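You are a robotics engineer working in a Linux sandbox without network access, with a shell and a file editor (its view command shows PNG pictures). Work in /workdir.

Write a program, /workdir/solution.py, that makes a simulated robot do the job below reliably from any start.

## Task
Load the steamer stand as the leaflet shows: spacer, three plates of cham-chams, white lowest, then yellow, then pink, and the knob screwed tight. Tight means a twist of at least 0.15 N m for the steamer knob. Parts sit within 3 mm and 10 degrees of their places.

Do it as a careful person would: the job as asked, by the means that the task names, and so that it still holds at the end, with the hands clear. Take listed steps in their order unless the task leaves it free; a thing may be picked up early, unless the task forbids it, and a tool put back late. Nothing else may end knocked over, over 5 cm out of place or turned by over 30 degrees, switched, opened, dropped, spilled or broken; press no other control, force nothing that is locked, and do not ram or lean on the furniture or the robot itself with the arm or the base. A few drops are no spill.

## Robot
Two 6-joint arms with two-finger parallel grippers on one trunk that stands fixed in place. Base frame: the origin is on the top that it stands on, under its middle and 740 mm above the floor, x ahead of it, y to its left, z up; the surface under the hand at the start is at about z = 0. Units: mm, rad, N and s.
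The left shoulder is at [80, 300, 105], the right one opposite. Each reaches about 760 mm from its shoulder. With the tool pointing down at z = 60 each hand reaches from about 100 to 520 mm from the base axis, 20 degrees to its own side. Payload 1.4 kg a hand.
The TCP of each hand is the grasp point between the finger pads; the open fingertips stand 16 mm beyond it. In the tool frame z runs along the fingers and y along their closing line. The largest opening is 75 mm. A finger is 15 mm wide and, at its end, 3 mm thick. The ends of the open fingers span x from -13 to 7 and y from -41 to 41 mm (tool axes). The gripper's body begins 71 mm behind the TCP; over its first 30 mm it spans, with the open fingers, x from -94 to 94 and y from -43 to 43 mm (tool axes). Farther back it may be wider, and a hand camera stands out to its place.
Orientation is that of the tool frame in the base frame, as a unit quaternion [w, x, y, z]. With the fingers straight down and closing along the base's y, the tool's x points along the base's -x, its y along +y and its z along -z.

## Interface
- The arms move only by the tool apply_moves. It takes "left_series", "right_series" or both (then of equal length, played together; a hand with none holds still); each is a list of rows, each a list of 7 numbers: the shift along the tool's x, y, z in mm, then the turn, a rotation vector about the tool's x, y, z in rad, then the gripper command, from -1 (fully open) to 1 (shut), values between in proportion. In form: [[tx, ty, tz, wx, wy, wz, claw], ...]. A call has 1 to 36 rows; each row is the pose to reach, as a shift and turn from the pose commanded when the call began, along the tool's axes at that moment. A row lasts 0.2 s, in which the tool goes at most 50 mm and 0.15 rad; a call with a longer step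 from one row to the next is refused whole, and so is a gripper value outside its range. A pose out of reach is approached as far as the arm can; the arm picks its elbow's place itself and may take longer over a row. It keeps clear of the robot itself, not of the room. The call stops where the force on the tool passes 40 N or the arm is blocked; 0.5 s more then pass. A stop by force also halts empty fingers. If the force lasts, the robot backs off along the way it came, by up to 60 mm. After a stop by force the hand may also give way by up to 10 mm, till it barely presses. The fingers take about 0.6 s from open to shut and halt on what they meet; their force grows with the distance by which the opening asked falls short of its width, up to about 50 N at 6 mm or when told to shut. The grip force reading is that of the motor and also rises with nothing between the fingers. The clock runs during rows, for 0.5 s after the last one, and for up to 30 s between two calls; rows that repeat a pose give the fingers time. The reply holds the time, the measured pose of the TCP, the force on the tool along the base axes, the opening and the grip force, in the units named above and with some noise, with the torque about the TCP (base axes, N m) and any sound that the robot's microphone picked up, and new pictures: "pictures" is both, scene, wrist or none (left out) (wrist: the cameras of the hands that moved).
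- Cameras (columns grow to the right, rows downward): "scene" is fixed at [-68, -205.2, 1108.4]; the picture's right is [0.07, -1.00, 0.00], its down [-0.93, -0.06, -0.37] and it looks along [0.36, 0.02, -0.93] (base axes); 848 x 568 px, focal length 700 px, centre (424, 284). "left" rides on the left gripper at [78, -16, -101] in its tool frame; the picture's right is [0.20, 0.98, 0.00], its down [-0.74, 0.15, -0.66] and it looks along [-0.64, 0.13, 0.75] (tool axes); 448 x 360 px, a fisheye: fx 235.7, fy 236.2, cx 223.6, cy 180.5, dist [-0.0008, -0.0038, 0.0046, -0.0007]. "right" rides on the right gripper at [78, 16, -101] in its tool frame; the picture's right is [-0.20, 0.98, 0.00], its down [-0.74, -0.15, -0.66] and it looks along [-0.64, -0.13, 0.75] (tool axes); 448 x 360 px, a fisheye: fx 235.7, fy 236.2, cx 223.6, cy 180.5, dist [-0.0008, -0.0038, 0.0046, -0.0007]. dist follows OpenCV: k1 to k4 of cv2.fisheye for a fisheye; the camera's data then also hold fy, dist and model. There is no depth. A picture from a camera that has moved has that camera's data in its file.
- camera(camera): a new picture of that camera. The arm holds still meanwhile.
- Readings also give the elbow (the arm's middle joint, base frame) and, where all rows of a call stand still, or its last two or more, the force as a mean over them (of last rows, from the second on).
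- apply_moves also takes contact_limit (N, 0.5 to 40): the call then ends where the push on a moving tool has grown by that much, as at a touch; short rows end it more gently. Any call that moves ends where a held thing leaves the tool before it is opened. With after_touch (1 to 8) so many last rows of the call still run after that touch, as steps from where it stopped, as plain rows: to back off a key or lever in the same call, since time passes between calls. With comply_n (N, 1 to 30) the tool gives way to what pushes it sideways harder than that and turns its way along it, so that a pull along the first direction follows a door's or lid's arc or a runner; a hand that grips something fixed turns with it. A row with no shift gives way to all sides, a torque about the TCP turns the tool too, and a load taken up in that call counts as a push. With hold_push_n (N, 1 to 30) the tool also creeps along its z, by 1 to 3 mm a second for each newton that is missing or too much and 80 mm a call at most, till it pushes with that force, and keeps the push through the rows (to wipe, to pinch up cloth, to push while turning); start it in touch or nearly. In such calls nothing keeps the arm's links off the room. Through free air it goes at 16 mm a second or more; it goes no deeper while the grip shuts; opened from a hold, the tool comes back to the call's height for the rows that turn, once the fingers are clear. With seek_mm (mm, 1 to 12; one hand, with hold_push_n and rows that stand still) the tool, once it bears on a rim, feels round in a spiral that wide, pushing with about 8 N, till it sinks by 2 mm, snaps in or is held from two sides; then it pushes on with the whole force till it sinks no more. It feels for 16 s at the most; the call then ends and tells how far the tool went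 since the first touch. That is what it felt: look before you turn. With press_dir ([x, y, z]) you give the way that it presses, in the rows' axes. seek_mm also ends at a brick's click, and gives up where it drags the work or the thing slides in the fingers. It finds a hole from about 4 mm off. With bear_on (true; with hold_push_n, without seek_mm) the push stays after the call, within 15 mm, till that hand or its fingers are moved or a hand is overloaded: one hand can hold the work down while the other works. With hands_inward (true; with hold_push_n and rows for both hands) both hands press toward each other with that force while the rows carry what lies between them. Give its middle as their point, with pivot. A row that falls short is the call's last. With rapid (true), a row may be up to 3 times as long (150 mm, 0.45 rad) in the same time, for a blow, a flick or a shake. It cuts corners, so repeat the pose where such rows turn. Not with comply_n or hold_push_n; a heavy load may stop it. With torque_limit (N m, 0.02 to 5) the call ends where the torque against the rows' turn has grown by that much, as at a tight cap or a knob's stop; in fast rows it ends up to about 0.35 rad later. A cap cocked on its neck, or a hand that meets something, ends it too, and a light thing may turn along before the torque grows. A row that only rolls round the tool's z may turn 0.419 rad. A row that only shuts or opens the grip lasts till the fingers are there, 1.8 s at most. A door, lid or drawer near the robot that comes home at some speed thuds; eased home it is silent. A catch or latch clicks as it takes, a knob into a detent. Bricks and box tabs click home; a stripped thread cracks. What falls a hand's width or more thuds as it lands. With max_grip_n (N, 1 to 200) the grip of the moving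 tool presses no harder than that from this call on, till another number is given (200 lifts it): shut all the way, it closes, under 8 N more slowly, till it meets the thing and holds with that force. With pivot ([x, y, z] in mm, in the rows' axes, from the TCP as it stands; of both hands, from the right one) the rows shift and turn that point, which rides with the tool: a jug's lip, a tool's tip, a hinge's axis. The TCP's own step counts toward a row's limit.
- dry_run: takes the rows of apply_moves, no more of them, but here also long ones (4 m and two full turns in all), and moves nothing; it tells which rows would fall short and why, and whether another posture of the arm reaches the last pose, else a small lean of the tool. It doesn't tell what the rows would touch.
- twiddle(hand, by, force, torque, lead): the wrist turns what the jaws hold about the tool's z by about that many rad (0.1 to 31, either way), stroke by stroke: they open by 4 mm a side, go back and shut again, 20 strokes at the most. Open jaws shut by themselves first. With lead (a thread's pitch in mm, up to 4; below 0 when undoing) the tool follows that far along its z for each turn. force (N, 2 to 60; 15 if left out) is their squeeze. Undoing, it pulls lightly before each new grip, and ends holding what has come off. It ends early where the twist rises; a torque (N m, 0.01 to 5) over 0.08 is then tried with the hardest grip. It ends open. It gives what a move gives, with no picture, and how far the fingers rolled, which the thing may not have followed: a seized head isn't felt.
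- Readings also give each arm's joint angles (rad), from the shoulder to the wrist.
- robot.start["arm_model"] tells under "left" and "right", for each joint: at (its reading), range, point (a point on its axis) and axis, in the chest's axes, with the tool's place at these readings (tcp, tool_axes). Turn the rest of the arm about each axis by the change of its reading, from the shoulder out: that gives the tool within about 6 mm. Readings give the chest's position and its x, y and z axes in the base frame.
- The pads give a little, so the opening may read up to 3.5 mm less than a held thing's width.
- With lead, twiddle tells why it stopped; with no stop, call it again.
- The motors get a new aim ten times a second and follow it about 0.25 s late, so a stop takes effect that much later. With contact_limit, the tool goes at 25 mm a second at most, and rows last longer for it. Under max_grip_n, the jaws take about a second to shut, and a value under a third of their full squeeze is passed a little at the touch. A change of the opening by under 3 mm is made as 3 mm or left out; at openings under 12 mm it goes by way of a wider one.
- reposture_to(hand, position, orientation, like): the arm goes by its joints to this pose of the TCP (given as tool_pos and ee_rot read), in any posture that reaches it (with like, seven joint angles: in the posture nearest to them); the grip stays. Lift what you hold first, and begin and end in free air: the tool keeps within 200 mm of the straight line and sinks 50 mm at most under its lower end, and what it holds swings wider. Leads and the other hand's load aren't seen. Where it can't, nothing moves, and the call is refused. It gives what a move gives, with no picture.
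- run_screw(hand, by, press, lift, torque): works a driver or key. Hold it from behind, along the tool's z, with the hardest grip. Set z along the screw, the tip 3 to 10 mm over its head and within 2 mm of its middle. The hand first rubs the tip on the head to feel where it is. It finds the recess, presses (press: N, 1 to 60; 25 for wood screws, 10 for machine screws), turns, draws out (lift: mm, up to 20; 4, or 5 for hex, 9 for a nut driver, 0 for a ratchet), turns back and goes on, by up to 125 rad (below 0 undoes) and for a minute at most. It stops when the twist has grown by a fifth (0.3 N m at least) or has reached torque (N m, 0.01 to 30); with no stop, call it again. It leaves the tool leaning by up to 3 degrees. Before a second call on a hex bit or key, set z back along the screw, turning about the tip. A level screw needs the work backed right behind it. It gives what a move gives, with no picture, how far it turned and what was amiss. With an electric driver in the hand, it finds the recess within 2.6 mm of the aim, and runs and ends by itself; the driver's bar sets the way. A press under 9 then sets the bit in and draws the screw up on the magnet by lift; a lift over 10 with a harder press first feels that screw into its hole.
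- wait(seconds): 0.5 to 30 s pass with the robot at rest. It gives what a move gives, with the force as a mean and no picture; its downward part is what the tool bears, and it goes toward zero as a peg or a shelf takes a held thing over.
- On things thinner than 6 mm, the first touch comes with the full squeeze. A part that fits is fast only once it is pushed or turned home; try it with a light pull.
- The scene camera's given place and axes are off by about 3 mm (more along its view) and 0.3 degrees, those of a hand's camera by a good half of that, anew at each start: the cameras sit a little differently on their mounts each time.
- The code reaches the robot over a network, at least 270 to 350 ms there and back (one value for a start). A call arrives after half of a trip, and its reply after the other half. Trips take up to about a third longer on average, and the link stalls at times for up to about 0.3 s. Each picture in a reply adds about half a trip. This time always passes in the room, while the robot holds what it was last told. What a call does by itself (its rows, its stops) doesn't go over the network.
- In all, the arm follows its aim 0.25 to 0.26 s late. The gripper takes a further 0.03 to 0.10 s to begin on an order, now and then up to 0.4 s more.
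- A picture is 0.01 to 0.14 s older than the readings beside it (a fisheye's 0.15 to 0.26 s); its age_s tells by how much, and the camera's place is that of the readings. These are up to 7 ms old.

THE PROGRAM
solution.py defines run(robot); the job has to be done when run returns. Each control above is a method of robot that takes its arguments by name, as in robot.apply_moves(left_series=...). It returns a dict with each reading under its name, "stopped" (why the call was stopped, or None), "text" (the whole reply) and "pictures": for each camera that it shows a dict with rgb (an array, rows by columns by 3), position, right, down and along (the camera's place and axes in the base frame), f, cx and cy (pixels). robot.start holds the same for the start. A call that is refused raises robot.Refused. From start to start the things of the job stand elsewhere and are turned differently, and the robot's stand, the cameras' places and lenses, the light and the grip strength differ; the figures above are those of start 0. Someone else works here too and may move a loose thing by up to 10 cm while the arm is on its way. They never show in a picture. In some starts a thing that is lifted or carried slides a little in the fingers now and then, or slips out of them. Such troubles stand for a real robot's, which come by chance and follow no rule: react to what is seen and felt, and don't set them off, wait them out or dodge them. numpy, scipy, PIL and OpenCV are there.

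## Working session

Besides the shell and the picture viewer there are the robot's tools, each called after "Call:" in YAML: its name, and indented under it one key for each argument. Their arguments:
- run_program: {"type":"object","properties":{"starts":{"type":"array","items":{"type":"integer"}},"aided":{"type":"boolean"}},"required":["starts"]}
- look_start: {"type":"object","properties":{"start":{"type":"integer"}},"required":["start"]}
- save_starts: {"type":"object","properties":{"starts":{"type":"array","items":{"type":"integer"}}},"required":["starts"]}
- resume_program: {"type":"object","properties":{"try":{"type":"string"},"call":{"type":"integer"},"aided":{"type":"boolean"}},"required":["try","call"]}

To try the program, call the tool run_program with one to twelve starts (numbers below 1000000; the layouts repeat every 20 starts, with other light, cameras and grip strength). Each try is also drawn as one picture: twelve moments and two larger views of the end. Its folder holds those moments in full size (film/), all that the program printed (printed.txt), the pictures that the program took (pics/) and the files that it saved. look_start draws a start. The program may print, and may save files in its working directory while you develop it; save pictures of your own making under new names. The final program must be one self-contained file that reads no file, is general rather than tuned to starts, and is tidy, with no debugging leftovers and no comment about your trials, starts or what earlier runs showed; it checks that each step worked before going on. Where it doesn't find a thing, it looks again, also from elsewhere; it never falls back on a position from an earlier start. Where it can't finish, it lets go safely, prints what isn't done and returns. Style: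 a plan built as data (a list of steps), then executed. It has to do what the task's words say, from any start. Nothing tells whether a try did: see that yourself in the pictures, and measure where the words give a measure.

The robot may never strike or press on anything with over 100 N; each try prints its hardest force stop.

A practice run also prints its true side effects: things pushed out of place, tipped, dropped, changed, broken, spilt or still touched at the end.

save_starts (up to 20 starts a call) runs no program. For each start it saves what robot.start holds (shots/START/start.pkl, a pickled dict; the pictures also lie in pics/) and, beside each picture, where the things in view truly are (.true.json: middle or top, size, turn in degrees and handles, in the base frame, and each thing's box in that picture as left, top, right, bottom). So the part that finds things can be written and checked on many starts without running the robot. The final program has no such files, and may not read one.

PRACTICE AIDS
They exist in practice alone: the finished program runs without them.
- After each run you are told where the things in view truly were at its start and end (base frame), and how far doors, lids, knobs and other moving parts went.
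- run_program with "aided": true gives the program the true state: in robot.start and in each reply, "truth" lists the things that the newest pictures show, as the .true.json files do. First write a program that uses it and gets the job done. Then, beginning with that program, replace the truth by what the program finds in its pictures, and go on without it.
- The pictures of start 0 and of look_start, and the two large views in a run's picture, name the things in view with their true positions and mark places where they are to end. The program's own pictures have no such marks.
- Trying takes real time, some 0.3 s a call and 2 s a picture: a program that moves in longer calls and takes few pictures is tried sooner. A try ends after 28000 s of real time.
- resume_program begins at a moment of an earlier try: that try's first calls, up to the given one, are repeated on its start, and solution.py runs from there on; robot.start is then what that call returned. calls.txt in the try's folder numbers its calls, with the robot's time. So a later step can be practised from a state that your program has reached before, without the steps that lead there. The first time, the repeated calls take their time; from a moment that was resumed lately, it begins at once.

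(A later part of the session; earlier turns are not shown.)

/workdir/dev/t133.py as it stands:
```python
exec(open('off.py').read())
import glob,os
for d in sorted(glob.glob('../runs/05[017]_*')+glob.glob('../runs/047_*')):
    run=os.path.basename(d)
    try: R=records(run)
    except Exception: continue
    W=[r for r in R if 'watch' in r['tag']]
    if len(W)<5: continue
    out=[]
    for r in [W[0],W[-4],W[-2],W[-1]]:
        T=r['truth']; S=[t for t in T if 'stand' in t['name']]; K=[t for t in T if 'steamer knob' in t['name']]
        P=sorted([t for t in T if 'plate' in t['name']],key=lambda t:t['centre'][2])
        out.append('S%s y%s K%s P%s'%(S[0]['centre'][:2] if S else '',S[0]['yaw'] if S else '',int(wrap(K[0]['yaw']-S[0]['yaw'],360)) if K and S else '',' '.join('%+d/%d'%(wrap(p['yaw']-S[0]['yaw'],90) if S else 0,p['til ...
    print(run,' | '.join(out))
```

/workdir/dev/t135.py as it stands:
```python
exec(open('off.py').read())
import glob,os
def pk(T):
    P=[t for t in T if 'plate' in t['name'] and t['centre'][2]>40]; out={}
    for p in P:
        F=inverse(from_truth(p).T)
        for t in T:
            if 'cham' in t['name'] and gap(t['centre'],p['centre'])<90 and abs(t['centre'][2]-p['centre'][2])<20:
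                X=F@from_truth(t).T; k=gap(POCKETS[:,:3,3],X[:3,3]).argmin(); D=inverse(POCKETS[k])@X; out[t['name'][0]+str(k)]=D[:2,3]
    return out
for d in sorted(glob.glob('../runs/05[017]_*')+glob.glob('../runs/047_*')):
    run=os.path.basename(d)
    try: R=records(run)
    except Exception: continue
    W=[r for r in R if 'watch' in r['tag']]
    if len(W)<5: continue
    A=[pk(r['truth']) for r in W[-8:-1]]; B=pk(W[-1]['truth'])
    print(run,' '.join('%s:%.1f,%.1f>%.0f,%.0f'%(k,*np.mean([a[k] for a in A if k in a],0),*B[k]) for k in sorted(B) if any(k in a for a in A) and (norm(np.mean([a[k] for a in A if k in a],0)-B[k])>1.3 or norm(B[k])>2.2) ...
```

Call:
run_program:
  starts: [59,29,22,79,124,39]
  aided: true

```text
start 59: the program ran to its end; ended at 2196 s after 844 calls; force stops 0; side effects: none; picture: runs/068_start59/film.png
truly, at the start (base frame, mm): steamer stand middle [390.0, 380.0, 84.0], turned -85.0 degrees; spacer sleeve middle [156.0, 203.0, 12.0], turned 165.0 degrees; steamer plate middle [133.0, 482.0, 20.0], turned -173.0 degrees; white cham-cham middle [496.0, 103.0, 11.0], turned -70.0 degrees; white cham-cham middle [197.0, 84.0, 10.0], turned -179.0 degrees; white cham-cham middle [368.0, -33.0, 10.0], turned -88.0 degrees; white cham-cham middle [199.0, 283.0, 10.0], turned -172.0 degrees; steamer plate middle [524.0, 828.0, 20.0], turned -72.0 degrees; yellow cham-cham middle [325.0, 36.0, 22.0], turned -51.0 degrees; yellow cham-cham middle [287.0, 237.0, 22.0], turned 64.0 degrees; yellow cham-cham middle [142.0, 334.0, 10.0], turned -72.0 degrees; yellow cham-cham middle [500.0, 210.0, 12.0], turned -94.0 degrees; steamer plate middle [591.0, 503.0, 20.0], turned -65.0 degrees; pink cham-cham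 middle [426.0, 97.0, 22.0], turned 105.0 degrees; pink cham-cham middle [223.0, 181.0, 10.0], turned 75.0 degrees; pink cham-cham middle [264.0, 398.0, 10.0], turned 17.0 degrees
truly, at the end (base frame, mm): steamer stand middle [388.0, 385.0, 84.0], turned -118.0 degrees; steamer plate middle [388.0, 385.0, 55.0], turned 61.0 degrees; white cham-cham middle [367.0, 345.0, 50.0], turned 62.0 degrees; steamer plate middle [387.0, 385.0, 135.0], turned -119.0 degrees; yellow cham-cham middle [347.0, 407.0, 88.0], turned -29.0 degrees; yellow cham-cham middle [365.0, 345.0, 89.0], turned 62.0 degrees; steamer plate middle [388.0, 385.0, 95.0], turned -119.0 degrees; pink cham-cham middle [429.0, 363.0, 128.0], turned 152.0 degrees; pink cham-cham middle [366.0, 345.0, 129.0], turned 61.0 degrees; pink cham-cham middle [411.0, 424.0, 127.0], turned 61.0 degrees; pink cham-cham middle [348.0, 407.0, 128.0], turned -29.0 degrees; steamer knob middle [388.0, 385.0, 171.0], turned -24.0 degrees; pot lid middle [208.0, -165.0, 10.0], turned 90.0 degrees; garnish tin middle [373.0, -420.0, 30.0], turned -90.0 degrees; tin cover middle [403.0, -175.0, 18.0], turned -90.0 degrees; dough board middle [362.0, 120.0, 6.0], turned -90.0 degrees
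put the spacer on the stand: a pose is out of the left arm's reach
lay the white cham-chams in it: the left arm did not get through: stopped in row 12 (left hand): the held thing left the tool; the commanded pose is now the measured one
lay the pink cham-chams in it: the left arm did not get through: stopped in row 6 (left hand): the held thing left the tool; the commanded pose is now the measured one
lay the pink cham-chams in it: the left arm did not get through: stopped in row 5 (left hand): the held thing left the tool; the commanded pose is now the measured one

start 29: the program ran to its end; ended at 2285 s after 916 calls; force stops 0; side effects: none; picture: runs/068_start29/film.png
truly, at the start (base frame, mm): steamer stand middle [354.0, 199.0, 84.0], turned -96.0 degrees; spacer sleeve middle [233.0, 229.0, 12.0], turned -114.0 degrees; steamer plate middle [299.0, 373.0, 20.0], turned -87.0 degrees; white cham-cham middle [462.0, -10.0, 22.0], turned -104.0 degrees; white cham-cham middle [223.0, 4.0, 10.0], turned -158.0 degrees; white cham-cham middle [498.0, 161.0, 10.0], turned -42.0 degrees; white cham-cham middle [312.0, -92.0, 22.0], turned -88.0 degrees; steamer plate middle [471.0, 589.0, 20.0], turned -15.0 degrees; yellow cham-cham middle [462.0, 80.0, 10.0], turned 141.0 degrees; yellow cham-cham middle [254.0, -110.0, 22.0], turned 174.0 degrees; yellow cham-cham middle [236.0, 91.0, 10.0], turned 19.0 degrees; yellow cham-cham middle [345.0, 87.0, 10.0], turned 31.0 degrees; steamer plate middle [528.0, 316.0, 20.0], turned 176.0 degrees; pink cham-cham middle [247.0, -241.0, 10.0], turned -18.0 degrees; pink cham-cham middle [486.0, -158.0, 12.0], turned 108.0 degrees; pink cham-cham middle [201.0, 160.0, 10.0], turned -90.0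 degrees
truly, at the end (base frame, mm): steamer stand middle [355.0, 202.0, 84.0], turned -129.0 degrees; steamer plate middle [354.0, 203.0, 135.0], turned 141.0 degrees; white cham-cham middle [326.0, 166.0, 50.0], turned -129.0 degrees; white cham-cham middle [390.0, 173.0, 48.0], turned 141.0 degrees; steamer plate middle [354.0, 203.0, 55.0], turned -129.0 degrees; yellow cham-cham middle [391.0, 173.0, 88.0], turned 141.0 degrees; yellow cham-cham middle [326.0, 167.0, 89.0], turned -128.0 degrees; steamer plate middle [354.0, 203.0, 95.0], turned 51.0 degrees; pink cham-cham middle [325.0, 167.0, 129.0], turned 53.0 degrees; pink cham-cham middle [381.0, 239.0, 127.0], turned -129.0 degrees; pink cham-cham middle [319.0, 232.0, 128.0], turned -39.0 degrees; pink cham-cham middle [391.0, 174.0, 128.0], turned 141.0 degrees; steamer knob middle [355.0, 203.0, 171.0], turned -27.0 degrees; dough board middle [359.0, -50.0, 6.0], turned -94.0 degrees; steamer leaflet middle [642.0, 2.0, 133.0], turned -89.0 degrees; tin cover middle [403.0, -375.0, 18.0], turned -90.0 degrees
put plate 1 on the stand: the left arm did not get through: stopped in row 6 (left hand): the held thing left the tool; the commanded pose is now the measured one
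lay the yellow cham-chams in it: the left arm did not get through: stopped in row 6 (left hand): the held thing left the tool; the commanded pose is now the measured one
put plate 3 on the stand: the plate is not where it was
lay the pink cham-chams in it: the hand cannot get down to the pink cham-cham
lay the pink cham-chams in it: the hand cannot get down to the pink cham-cham
STUCK the knob jams on the stud

start 22: the program ran to its end; ended at 1930 s after 718 calls; force stops 0; side effects: none; picture: runs/068_start22/film.png
truly, at the start (base frame, mm): steamer stand middle [343.0, 70.0, 84.0], turned -91.0 degrees; spacer sleeve middle [238.0, 18.0, 12.0], turned 56.0 degrees; steamer plate middle [338.0, 289.0, 20.0], turned -13.0 degrees; white cham-cham middle [498.0, -177.0, 10.0], turned 104.0 degrees; white cham-cham middle [145.0, -31.0, 10.0], turned 27.0 degrees; white cham-cham middle [206.0, -100.0, 10.0], turned 76.0 degrees; white cham-cham middle [294.0, -27.0, 10.0], turned -176.0 degrees; steamer plate middle [418.0, 510.0, 20.0], turned -156.0 degrees; yellow cham-cham middle [506.0, -270.0, 10.0], turned -170.0 degrees; yellow cham-cham middle [289.0, -231.0, 22.0], turned 16.0 degrees; yellow cham-cham middle [169.0, 144.0, 10.0], turned 18.0 degrees; yellow cham-cham middle [346.0, -82.0, 22.0], turned 49.0 degrees; steamer plate middle [577.0, 246.0, 20.0], turned -81.0 degrees; pink cham-cham middle [442.0, -210.0, 22.0], turned -106.0 degrees; pink cham-cham middle [211.0, -296.0, 10.0], turned 17.0 degrees; pink cham-cham middle [380.0, -205.0, 22.0], turned -151.0 degrees
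truly, at the end (base frame, mm): steamer stand middle [349.0, 73.0, 84.0], turned -130.0 degrees; steamer plate middle [349.0, 74.0, 55.0], turned -40.0 degrees; white cham-cham middle [384.0, 43.0, 48.0], turned 140.0 degrees; white cham-cham middle [319.0, 38.0, 50.0], turned 50.0 degrees; steamer plate middle [348.0, 74.0, 95.0], turned 140.0 degrees; yellow cham-cham middle [319.0, 39.0, 89.0], turned 51.0 degrees; yellow cham-cham middle [384.0, 45.0, 88.0], turned -40.0 degrees; steamer plate middle [348.0, 74.0, 135.0], turned -130.0 degrees; pink cham-cham middle [319.0, 40.0, 129.0], turned -129.0 degrees; pink cham-cham middle [313.0, 105.0, 128.0], turned 141.0 degrees; pink cham-cham middle [379.0, 110.0, 127.0], turned -130.0 degrees; pink cham-cham middle [383.0, 45.0, 128.0], turned 139.0 degrees; steamer knob middle [349.0, 73.0, 171.0], turned -118.0 degrees; pot lid middle [208.0, -465.0, 10.0], turned 90.0 degrees; dough board middle [363.0, -180.0, 6.0], turned -90.0 degrees; tin cover middle [403.0, -475.0, 18.0], turned -90.0 degrees
lay the yellow cham-chams in it: the yellow cham-cham is not where it was

start 79: the program ran to its end; ended at 2144 s after 859 calls; force stops 0; side effects: none; picture: runs/068_start79/film.png
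truly, at the start (base frame, mm): steamer stand middle [390.0, 380.0, 84.0], turned -85.0 degrees; spacer sleeve middle [156.0, 203.0, 12.0], turned 165.0 degrees; steamer plate middle [133.0, 482.0, 20.0], turned -173.0 degrees; white cham-cham middle [496.0, 103.0, 11.0], turned -70.0 degrees; white cham-cham middle [197.0, 84.0, 10.0], turned -179.0 degrees; white cham-cham middle [368.0, -33.0, 10.0], turned -88.0 degrees; white cham-cham middle [199.0, 283.0, 10.0], turned -172.0 degrees; steamer plate middle [524.0, 828.0, 20.0], turned -72.0 degrees; yellow cham-cham middle [325.0, 36.0, 22.0], turned -51.0 degrees; yellow cham-cham middle [287.0, 237.0, 22.0], turned 64.0 degrees; yellow cham-cham middle [142.0, 334.0, 10.0], turned -72.0 degrees; yellow cham-cham middle [500.0, 210.0, 12.0], turned -94.0 degrees; steamer plate middle [591.0, 503.0, 20.0], turned -65.0 degrees; pink cham-cham middle [426.0, 97.0, 22.0], turned 105.0 degrees; pink cham-cham middle [223.0, 181.0, 10.0], turned 75.0 degrees; pink cham-cham middle [264.0, 398.0, 10.0], turned 17.0 degrees
truly, at the end (base frame, mm): steamer stand middle [408.0, 325.0, 84.0], turned -135.0 degrees; steamer plate middle [408.0, 325.0, 55.0], turned -45.0 degrees; white cham-cham middle [375.0, 292.0, 50.0], turned 45.0 degrees; white cham-cham middle [441.0, 294.0, 48.0], turned -45.0 degrees; steamer plate middle [407.0, 325.0, 135.0], turned -136.0 degrees; yellow cham-cham middle [440.0, 294.0, 88.0], turned -46.0 degrees; yellow cham-cham middle [375.0, 294.0, 89.0], turned 45.0 degrees; steamer plate middle [407.0, 325.0, 95.0], turned -135.0 degrees; pink cham-cham middle [374.0, 294.0, 129.0], turned 44.0 degrees; pink cham-cham middle [440.0, 358.0, 127.0], turned 44.0 degrees; pink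 cham-cham middle [439.0, 293.0, 128.0], turned -46.0 degrees; pink cham-cham middle [375.0, 358.0, 128.0], turned -45.0 degrees; steamer knob middle [408.0, 325.0, 171.0], turned -23.0 degrees; garnish tin middle [373.0, -420.0, 30.0], turned -90.0 degrees; tin cover middle [403.0, -175.0, 18.0], turned -90.0 degrees; dough board middle [363.0, 120.0, 6.0], turned -90.0 degrees
put the spacer on the stand: a pose is out of the left arm's reach
lay the white cham-chams in it: the left arm did not get through: the robot would not go there

start 124: the program ran to its end; ended at 2063 s after 830 calls; force stops 0; side effects: none; picture: runs/068_start124/film.png
truly, at the start (base frame, mm): steamer stand middle [387.0, -105.0, 84.0], turned -88.0 degrees; spacer sleeve middle [247.0, -133.0, 12.0], turned -148.0 degrees; steamer plate middle [238.0, 97.0, 20.0], turned -163.0 degrees; white cham-cham middle [286.0, -73.0, 10.0], turned -71.0 degrees; white cham-cham middle [344.0, -514.0, 10.0], turned 26.0 degrees; white cham-cham middle [190.0, -378.0, 10.0], turned 94.0 degrees; white cham-cham middle [228.0, -275.0, 14.0], turned 143.0 degrees; steamer plate middle [368.0, 337.0, 20.0], turned -101.0 degrees; yellow cham-cham middle [207.0, -448.0, 10.0], turned -164.0 degrees; yellow cham-cham middle [346.0, -437.0, 22.0], turned 4.0 degrees; yellow cham-cham middle [473.0, -530.0, 10.0], turned -141.0 degrees; yellow cham-cham middle [494.0, -160.0, 10.0], turned -108.0 degrees; steamer plate middle [606.0, 69.0, 20.0], turned 115.0 degrees; pink cham-cham middle [447.0, -223.0, 10.0], turned -18.0 degrees; pink cham-cham middle [303.0, -245.0, 12.0], turned -141.0 degrees; pink cham-cham middle [374.0, -352.0, 22.0], turned 11.0 degrees
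truly, at the end (base frame, mm): steamer stand middle [386.0, -100.0, 84.0], turned -127.0 degrees; steamer plate middle [386.0, -100.0, 55.0], turned 143.0 degrees; white cham-cham middle [348.0, -71.0, 48.0], turned -37.0 degrees; white cham-cham middle [357.0, -136.0, 50.0], turned 53.0 degrees; steamer plate middle [385.0, -100.0, 135.0], turned 142.0 degrees; yellow cham-cham middle [348.0, -73.0, 88.0], turned -36.0 degrees; yellow cham-cham middle [358.0, -135.0, 89.0], turned -127.0 degrees; steamer plate middle [385.0, -100.0, 95.0], turned 53.0 degrees; pink cham-cham middle [349.0, -72.0, 128.0], turned -38.0 degrees; pink cham-cham middle [415.0, -63.0, 127.0], turned -128.0 degrees; pink cham-cham middle [422.0, -128.0, 128.0], turned -37.0 degrees; pink cham-cham middle [357.0, -136.0, 129.0], turned -127.0 degrees; steamer knob middle [386.0, -100.0, 171.0], turned -136.0 degrees; dough board middle [364.0, -380.0, 6.0], turned -90.0 degrees
lay the pink cham-chams in it: the right arm did not get through: stopped in row 6 (right hand): the held thing left the tool; the commanded pose is now the measured one
lay the pink cham-chams in it: the right arm did not get through: stopped in row 6 (right hand): the held thing left the tool; the commanded pose is now the measured one
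lay the pink cham-chams in it: the hand cannot get down to the pink cham-cham
lay the pink cham-chams in it: the hand cannot get down to the pink cham-cham
lay the pink cham-chams in it: the right arm did not get through: stopped in row 6 (right hand): the held thing left the tool; the commanded pose is now the measured one

start 39: the program ran to its end; ended at 2173 s after 825 calls; force stops 0; side effects: none; picture: runs/068_start39/film.png
truly, at the start (base frame, mm): steamer stand middle [390.0, 380.0, 84.0], turned -85.0 degrees; spacer sleeve middle [156.0, 203.0, 12.0], turned 165.0 degrees; steamer plate middle [133.0, 482.0, 20.0], turned -173.0 degrees; white cham-cham middle [496.0, 103.0, 11.0], turned -70.0 degrees; white cham-cham middle [197.0, 84.0, 10.0], turned -179.0 degrees; white cham-cham middle [368.0, -33.0, 10.0], turned -88.0 degrees; white cham-cham middle [199.0, 283.0, 10.0], turned -172.0 degrees; steamer plate middle [524.0, 828.0, 20.0], turned -72.0 degrees; yellow cham-cham middle [325.0, 36.0, 22.0], turned -51.0 degrees; yellow cham-cham middle [287.0, 237.0, 22.0], turned 64.0 degrees; yellow cham-cham middle [142.0, 334.0, 10.0], turned -72.0 degrees; yellow cham-cham middle [500.0, 210.0, 12.0], turned -94.0 degrees; steamer plate middle [591.0, 503.0, 20.0], turned -65.0 degrees; pink cham-cham middle [426.0, 97.0, 22.0], turned 105.0 degrees; pink cham-cham middle [223.0, 181.0, 10.0], turned 75.0 degrees; pink cham-cham middle [264.0, 398.0, 10.0], turned 17.0 degrees
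truly, at the end (base frame, mm): steamer stand middle [394.0, 385.0, 84.0], turned -129.0 degrees; steamer plate middle [394.0, 385.0, 55.0], turned 51.0 degrees; white cham-cham middle [365.0, 349.0, 50.0], turned 51.0 degrees; steamer plate middle [394.0, 385.0, 135.0], turned -129.0 degrees; yellow cham-cham middle [364.0, 349.0, 90.0], turned 51.0 degrees; steamer plate middle [394.0, 385.0, 95.0], turned -129.0 degrees; pink cham-cham middle [429.0, 356.0, 128.0], turned 141.0 degrees; pink cham-cham middle [365.0, 349.0, 129.0], turned 51.0 degrees; pink cham-cham middle [423.0, 421.0, 128.0], turned 51.0 degrees; pink cham-cham middle [357.0, 414.0, 128.0], turned -39.0 degrees; steamer knob middle [394.0, 385.0, 171.0], turned -32.0 degrees; pot lid middle [208.0, -250.0, 10.0], turned 90.0 degrees; pot lid middle [208.0, -165.0, 10.0], turned 90.0 degrees; garnish tin middle [373.0, -420.0, 30.0], turned -90.0 degrees; tin cover middle [403.0, -175.0, 18.0], turned -90.0 degrees; dough board middle [363.0, 120.0, 6.0], turned -90.0 degrees
```

```bash
cd /workdir/dev; cat sumr.sh; ls ../runs | tail -6
```

```text
#!/bin/bash
for d in /workdir/runs/$1_*; do echo "## $(basename $d) $(grep -c RELAY $d/log.txt) relays; $(tail -1 $d/log.txt | cut -c1-60)"; grep "^!!\|BAD\|heard\|stopped\|out of reach\|refuted\|tow \|confirm" $d/log.txt | grep -v "torque grew" | cut -c1-${2:-170}; done
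068_start124
068_start22
068_start29
068_start39
068_start59
068_start79
```

```bash
cd /workdir/dev; for s in 59 29 22 79 124 39; do echo "## $s"; grep "final\| left .* pink" ../runs/068_start$s/log.txt | tail -6 | cut -c1-120; done; python3 t135.py 2>/dev/null | tail -1; sed -i "s/glob.glob('..\/runs\/05\[017\]_\*')+glob.glob('..\/runs\/047_\*')/glob.glob('..\/runs\/%s_*'%sys.argv[1])/" t133.py t135.py; python3 t133.py 068; python3 t135.py 068
```

```text
## 59
   v158 left 116 pink 6 False TRUE [390. 380. 115.] y-86 t2
   v159 left 85 pink 6 False TRUE [389. 380. 115.] y-86 t2
   v160 left -24 pink -30 False TRUE [387. 385. 115.] y-119 t1
   final p1:1,1 p0:-1,1 p2:0,-2
   final y1:0,0 y3:1,1 y2:0,-2 y0:0,-1
   final w1:0,0 w2:-1,1 w3:0,2 w0:0,-1
## 29
   v159 left 336 pink -4 False TRUE [354. 199. 115.] y174 t2
   v160 left 225 pink -4 False TRUE [354. 199. 115.] y174 t2
   v161 left 115 pink -4 False TRUE [354. 199. 115.] y174 t2
   v162 left 86 pink -5 False TRUE [354. 199. 115.] y174 t2
## 22
   v130 left 116 pink -3 False TRUE [344.  72. 115.] y-93 t2
   v131 left 85 pink -4 False TRUE [344.  72. 115.] y-93 t2
   v132 left -24 pink -40 False TRUE [348.  74. 115.] y-130 t1
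   final p0:-1,0 p3:1,-1 p2:2,-1
   final y3:0,0 y1:-1,0 y2:0,1 y0:0,0
   final w0:1,-1 w2:0,1 w3:1,0 w1:-1,0
## 79
   v145 left 113 pink 7 False TRUE [403. 323. 115.] y-84 t2
   v146 left 85 pink 7 False TRUE [402. 323. 115.] y-84 t2
   v147 left -24 pink 43 False TRUE [407. 325. 115.] y-136 t1
   final p0:-1,-1 p2:1,1 p1:-1,1
   final y1:-1,1 y3:-1,-1 y0:-1,-1 y2:1,0
   final w3:1,0 w1:0,1 w0:-1,1 w2:0,1
## 124
   v142 left 115 pink 2 False TRUE [ 387. -104.  115.] y-180 t2
   v143 left 85 pink 2 False TRUE [ 387. -104.  115.] y-180 t2
   v144 left -23 pink -39 False TRUE [ 385. -100.  115.] y142 t1
   final p0:0,0 p3:2,-1 p2:0,1
   final y3:1,1 y1:0,1 y0:3,0 y2:-2,0
   final w3:0,1 w0:2,0 w1:0,-1 w2:0,-1
## 39
   v149 left 115 pink 3 False TRUE [392. 383. 115.] y-89 t2
   v150 left 85 pink 3 False TRUE [392. 383. 115.] y-89 t2
   v151 left -24 pink -40 False TRUE [394. 385. 115.] y-129 t1
   final p1:-1,-1 p0:0,0 p2:0,0
   final y1:0,1 y3:0,2 y0:1,-1 y2:1,1
   final w1:1,-1 w2:0,0 w3:-1,0 w0:-1,-1
057_start99 
068_start124 S[387.0, -104.0] y-89.0 K P-2/1 -1/1 -3/1 | S[387.0, -104.0] y-89.0 K P+0/2 +0/2 -1/2 | S[388.0, -104.0] y-89.0 K P+0/2 +0/2 -1/2 | S[386.0, -100.0] y-127.0 K P+0/2 +0/2 -1/1
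068_start22 S[344.0, 72.0] y-93.0 K P+0/2 +0/2 +0/2 | S[344.0, 72.0] y-93.0 K P+0/2 +0/2 +0/2 | S[344.0, 72.0] y-93.0 K P+0/2 +0/2 +0/2 | S[349.0, 73.0] y-130.0 K P+0/2 +0/2 +0/1
068_start29 S[354.0, 199.0] y-96.0 K P-4/1 -5/1 -6/1 | S[354.0, 199.0] y-96.0 K P+0/2 +0/2 +0/2 | S[354.0, 199.0] y-96.0 K P+0/2 +0/2 +0/2 | S[355.0, 202.0] y-129.0 K P+0/2 +0/2 +0/1
068_start39 S[392.0, 382.0] y-89.0 K P-1/2 -2/1 -2/1 | S[393.0, 383.0] y-89.0 K P+0/2 +0/2 +0/2 | S[393.0, 383.0] y-89.0 K P+0/2 +0/2 +0/2 | S[394.0, 385.0] y-129.0 K P+0/2 +0/2 +0/1
068_start59 S[390.0, 380.0] y-85.0 K P+0/2 +0/1 -1/1 | S[389.0, 380.0] y-86.0 K P+0/2 +0/2 +0/2 | S[390.0, 380.0] y-86.0 K P+0/2 +0/2 +0/2 | S[388.0, 385.0] y-118.0 K P-1/2 -1/2 -1/1
068_start79 S[402.0, 323.0] y-84.0 K P+6/1 +7/0 +8/0 | S[403.0, 323.0] y-84.0 K P+0/2 +0/2 +0/2 | S[403.0, 323.0] y-84.0 K P+0/2 +0/2 +0/2 | S[408.0, 325.0] y-135.0 K P+0/2 +0/2 -1/1
068_start124 y0:1.0,1.1>3,0
068_start22 y0:1.0,0.5>0,-0
068_start29 
068_start39 
068_start59 w2:-0.9,-0.4>-1,1
068_start79 w0:0.5,2.2>-1,1
```

```bash
cd /workdir; ls; ls dev; wc -l dev/src/*.py; ls -d runs/* 2>/dev/null | tail -8
```

```text
dev
pics
runs
shots
solution.py
start0
__pycache__
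a_kin_old.py
alltruth.pkl
base0.py
base1.py
base2.py
build.py
cal11.pkl
cal5.pkl
cal6.pkl
chamset.pkl
core.py
d1.py
d2.py
d5.py
dbg.py
e1.py
e2.py
e3.py
e4.py
e5.py
e6.py
e7.py
ed.py
fake.py
geo.py
hues.pkl
kin.py
lay.npy
log.txt
mont.py
mp.py
o1.txt
o2.txt
off.py
p1.pkl
p2.pkl
pk.py
pl.npy
s1.py
s78.pkl
src
src_bak1
src_bak10
src_bak11
src_bak12
src_bak13
src_bak2
src_bak3
src_bak4
src_bak5
src_bak6
src_bak7
src_bak8
src_bak9
sumr.sh
sv5.pkl
sv6.pkl
t1.py
t10.py
t100.py
t101.py
t102.py
t103.py
t104.py
t105.py
t106.py
t107.py
t108.py
t109.py
t11.py
t110.py
t111.py
t112.py
t113.py
t114.py
t115.py
t116.py
t117.py
t118.py
t119.py
t12.py
t120.py
t121.py
t122.py
t123.py
t124.py
t125.py
t126.py
t127.py
t128.py
t129.py
t13.py
t130.py
t131.py
t132.py
t133.py
t134.py
t135.py
t136.py
t137.py
t138.py
t139.py
t14.py
t15.py
t16.py
t17.py
t18.py
t19.py
t2.py
t20.py
t21.py
t22.py
t23.py
t24.py
t25.py
t26.py
t27.py
t28.py
t29.py
t3.py
t30.py
t31.py
t32.py
t33.py
t34.py
t35.py
t36.py
t37.py
t38.py
t39.py
t4.py
t40.py
t41.py
t42.py
t43.py
t44.py
t45.py
t46.py
t47.py
t48.py
t49.py
t5.py
t50.py
t51.py
t52.py
t53.py
t54.py
t55.py
t56.py
t57.py
t58.py
t59.py
t6.py
t60.py
t61.py
t62.py
t63.py
t64.py
t65.py
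t66.py
t67.py
t68.py
t69.py
t7.py
t70.py
t71.py
t72.py
t73.py
t74.py
t75.py
t76.py
t77.py
t78.py
t79.py
t8.py
t80.py
t81.py
t82.py
t83.py
t84.py
t85.py
t86.py
t87.py
t88.py
t89.py
t9.py
t90.py
t91.py
t92.py
t93.py
t94.py
topset.py
v
vis0.py
vm.py
x0.py
x1.py
x10.py
x11.py
x12.py
x2.py
x3.py
x4.py
x5.py
x6.py
x7.py
x8.py
x9.py
   210 dev/src/a_kin.py
   226 dev/src/b_room.py
   364 dev/src/c_arm.py
   214 dev/src/d_view.py
   284 dev/src/e_parts.py
   348 dev/src/f_find.py
   203 dev/src/g_survey.py
   296 dev/src/h_choose.py
   480 dev/src/i_job.py
    43 dev/src/z_run.py
  2668 total
runs/066_start22
runs/067_start22
runs/068_start124
runs/068_start22
runs/068_start29
runs/068_start39
runs/068_start59
runs/068_start79
```

```bash
cd /workdir/dev; grep -n "def " src/i_job.py
```

```text
16:    def __init__(self, room, eyes):
21:    def stand(self):
24:    def sight_stack(self, arm):
35:    def glide(self, arm, T, step=8.0):
39:    def come_down(self, arm, T):
44:    def take(self, move):
80:    def find_again(self, arm, thing):
89:    def check_grip(arm):
93:    def inspect(self, arm):
104:    def let_go(self, arm, opening):
109:    def bring(self, move, goal):
114:    def set_down(self, move, goal, level):
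128:    def put_aside(self, move):
142:    def look_back(self, arm, T):
148:    def tow(self, thing, arm, T, shift, opening=0):
169:    def rake(self, thing):
175:    def carry_stand(self, arm, T, shift):
192:    def bring_stand_into_reach(self):
198:    def shift(self, thing):
205:    def free_up(self, things):
222:    def stand_up(self, thing):
229:    def choose(self, candidates, base, places, onward):
254:    def get_clear(self):
270:    def recover(self):
285:    def survey(self):
294:    def make_room(self):
300:    def bring_to_rod(self, kind):
304:        def candidates():
324:            def at(height, turn=0.0, axis=self.stand.at + peck):
335:    def height(arm):
338:    def thread(self, kind, count):
367:    def sits_well(self, thing):
372:    def check_seat(self, thing):
376:        def decided(view=None):
389:    def fill(self, colour):
407:    def start_knob(self):
415:    def watch_knob(self, arm):
423:    def screw(self):
431:        def at(turn):
434:        def turn_now():
437:        def twist(end, push=0.0):
443:        def tighten(end):
477:    def clear_hands(self):
```

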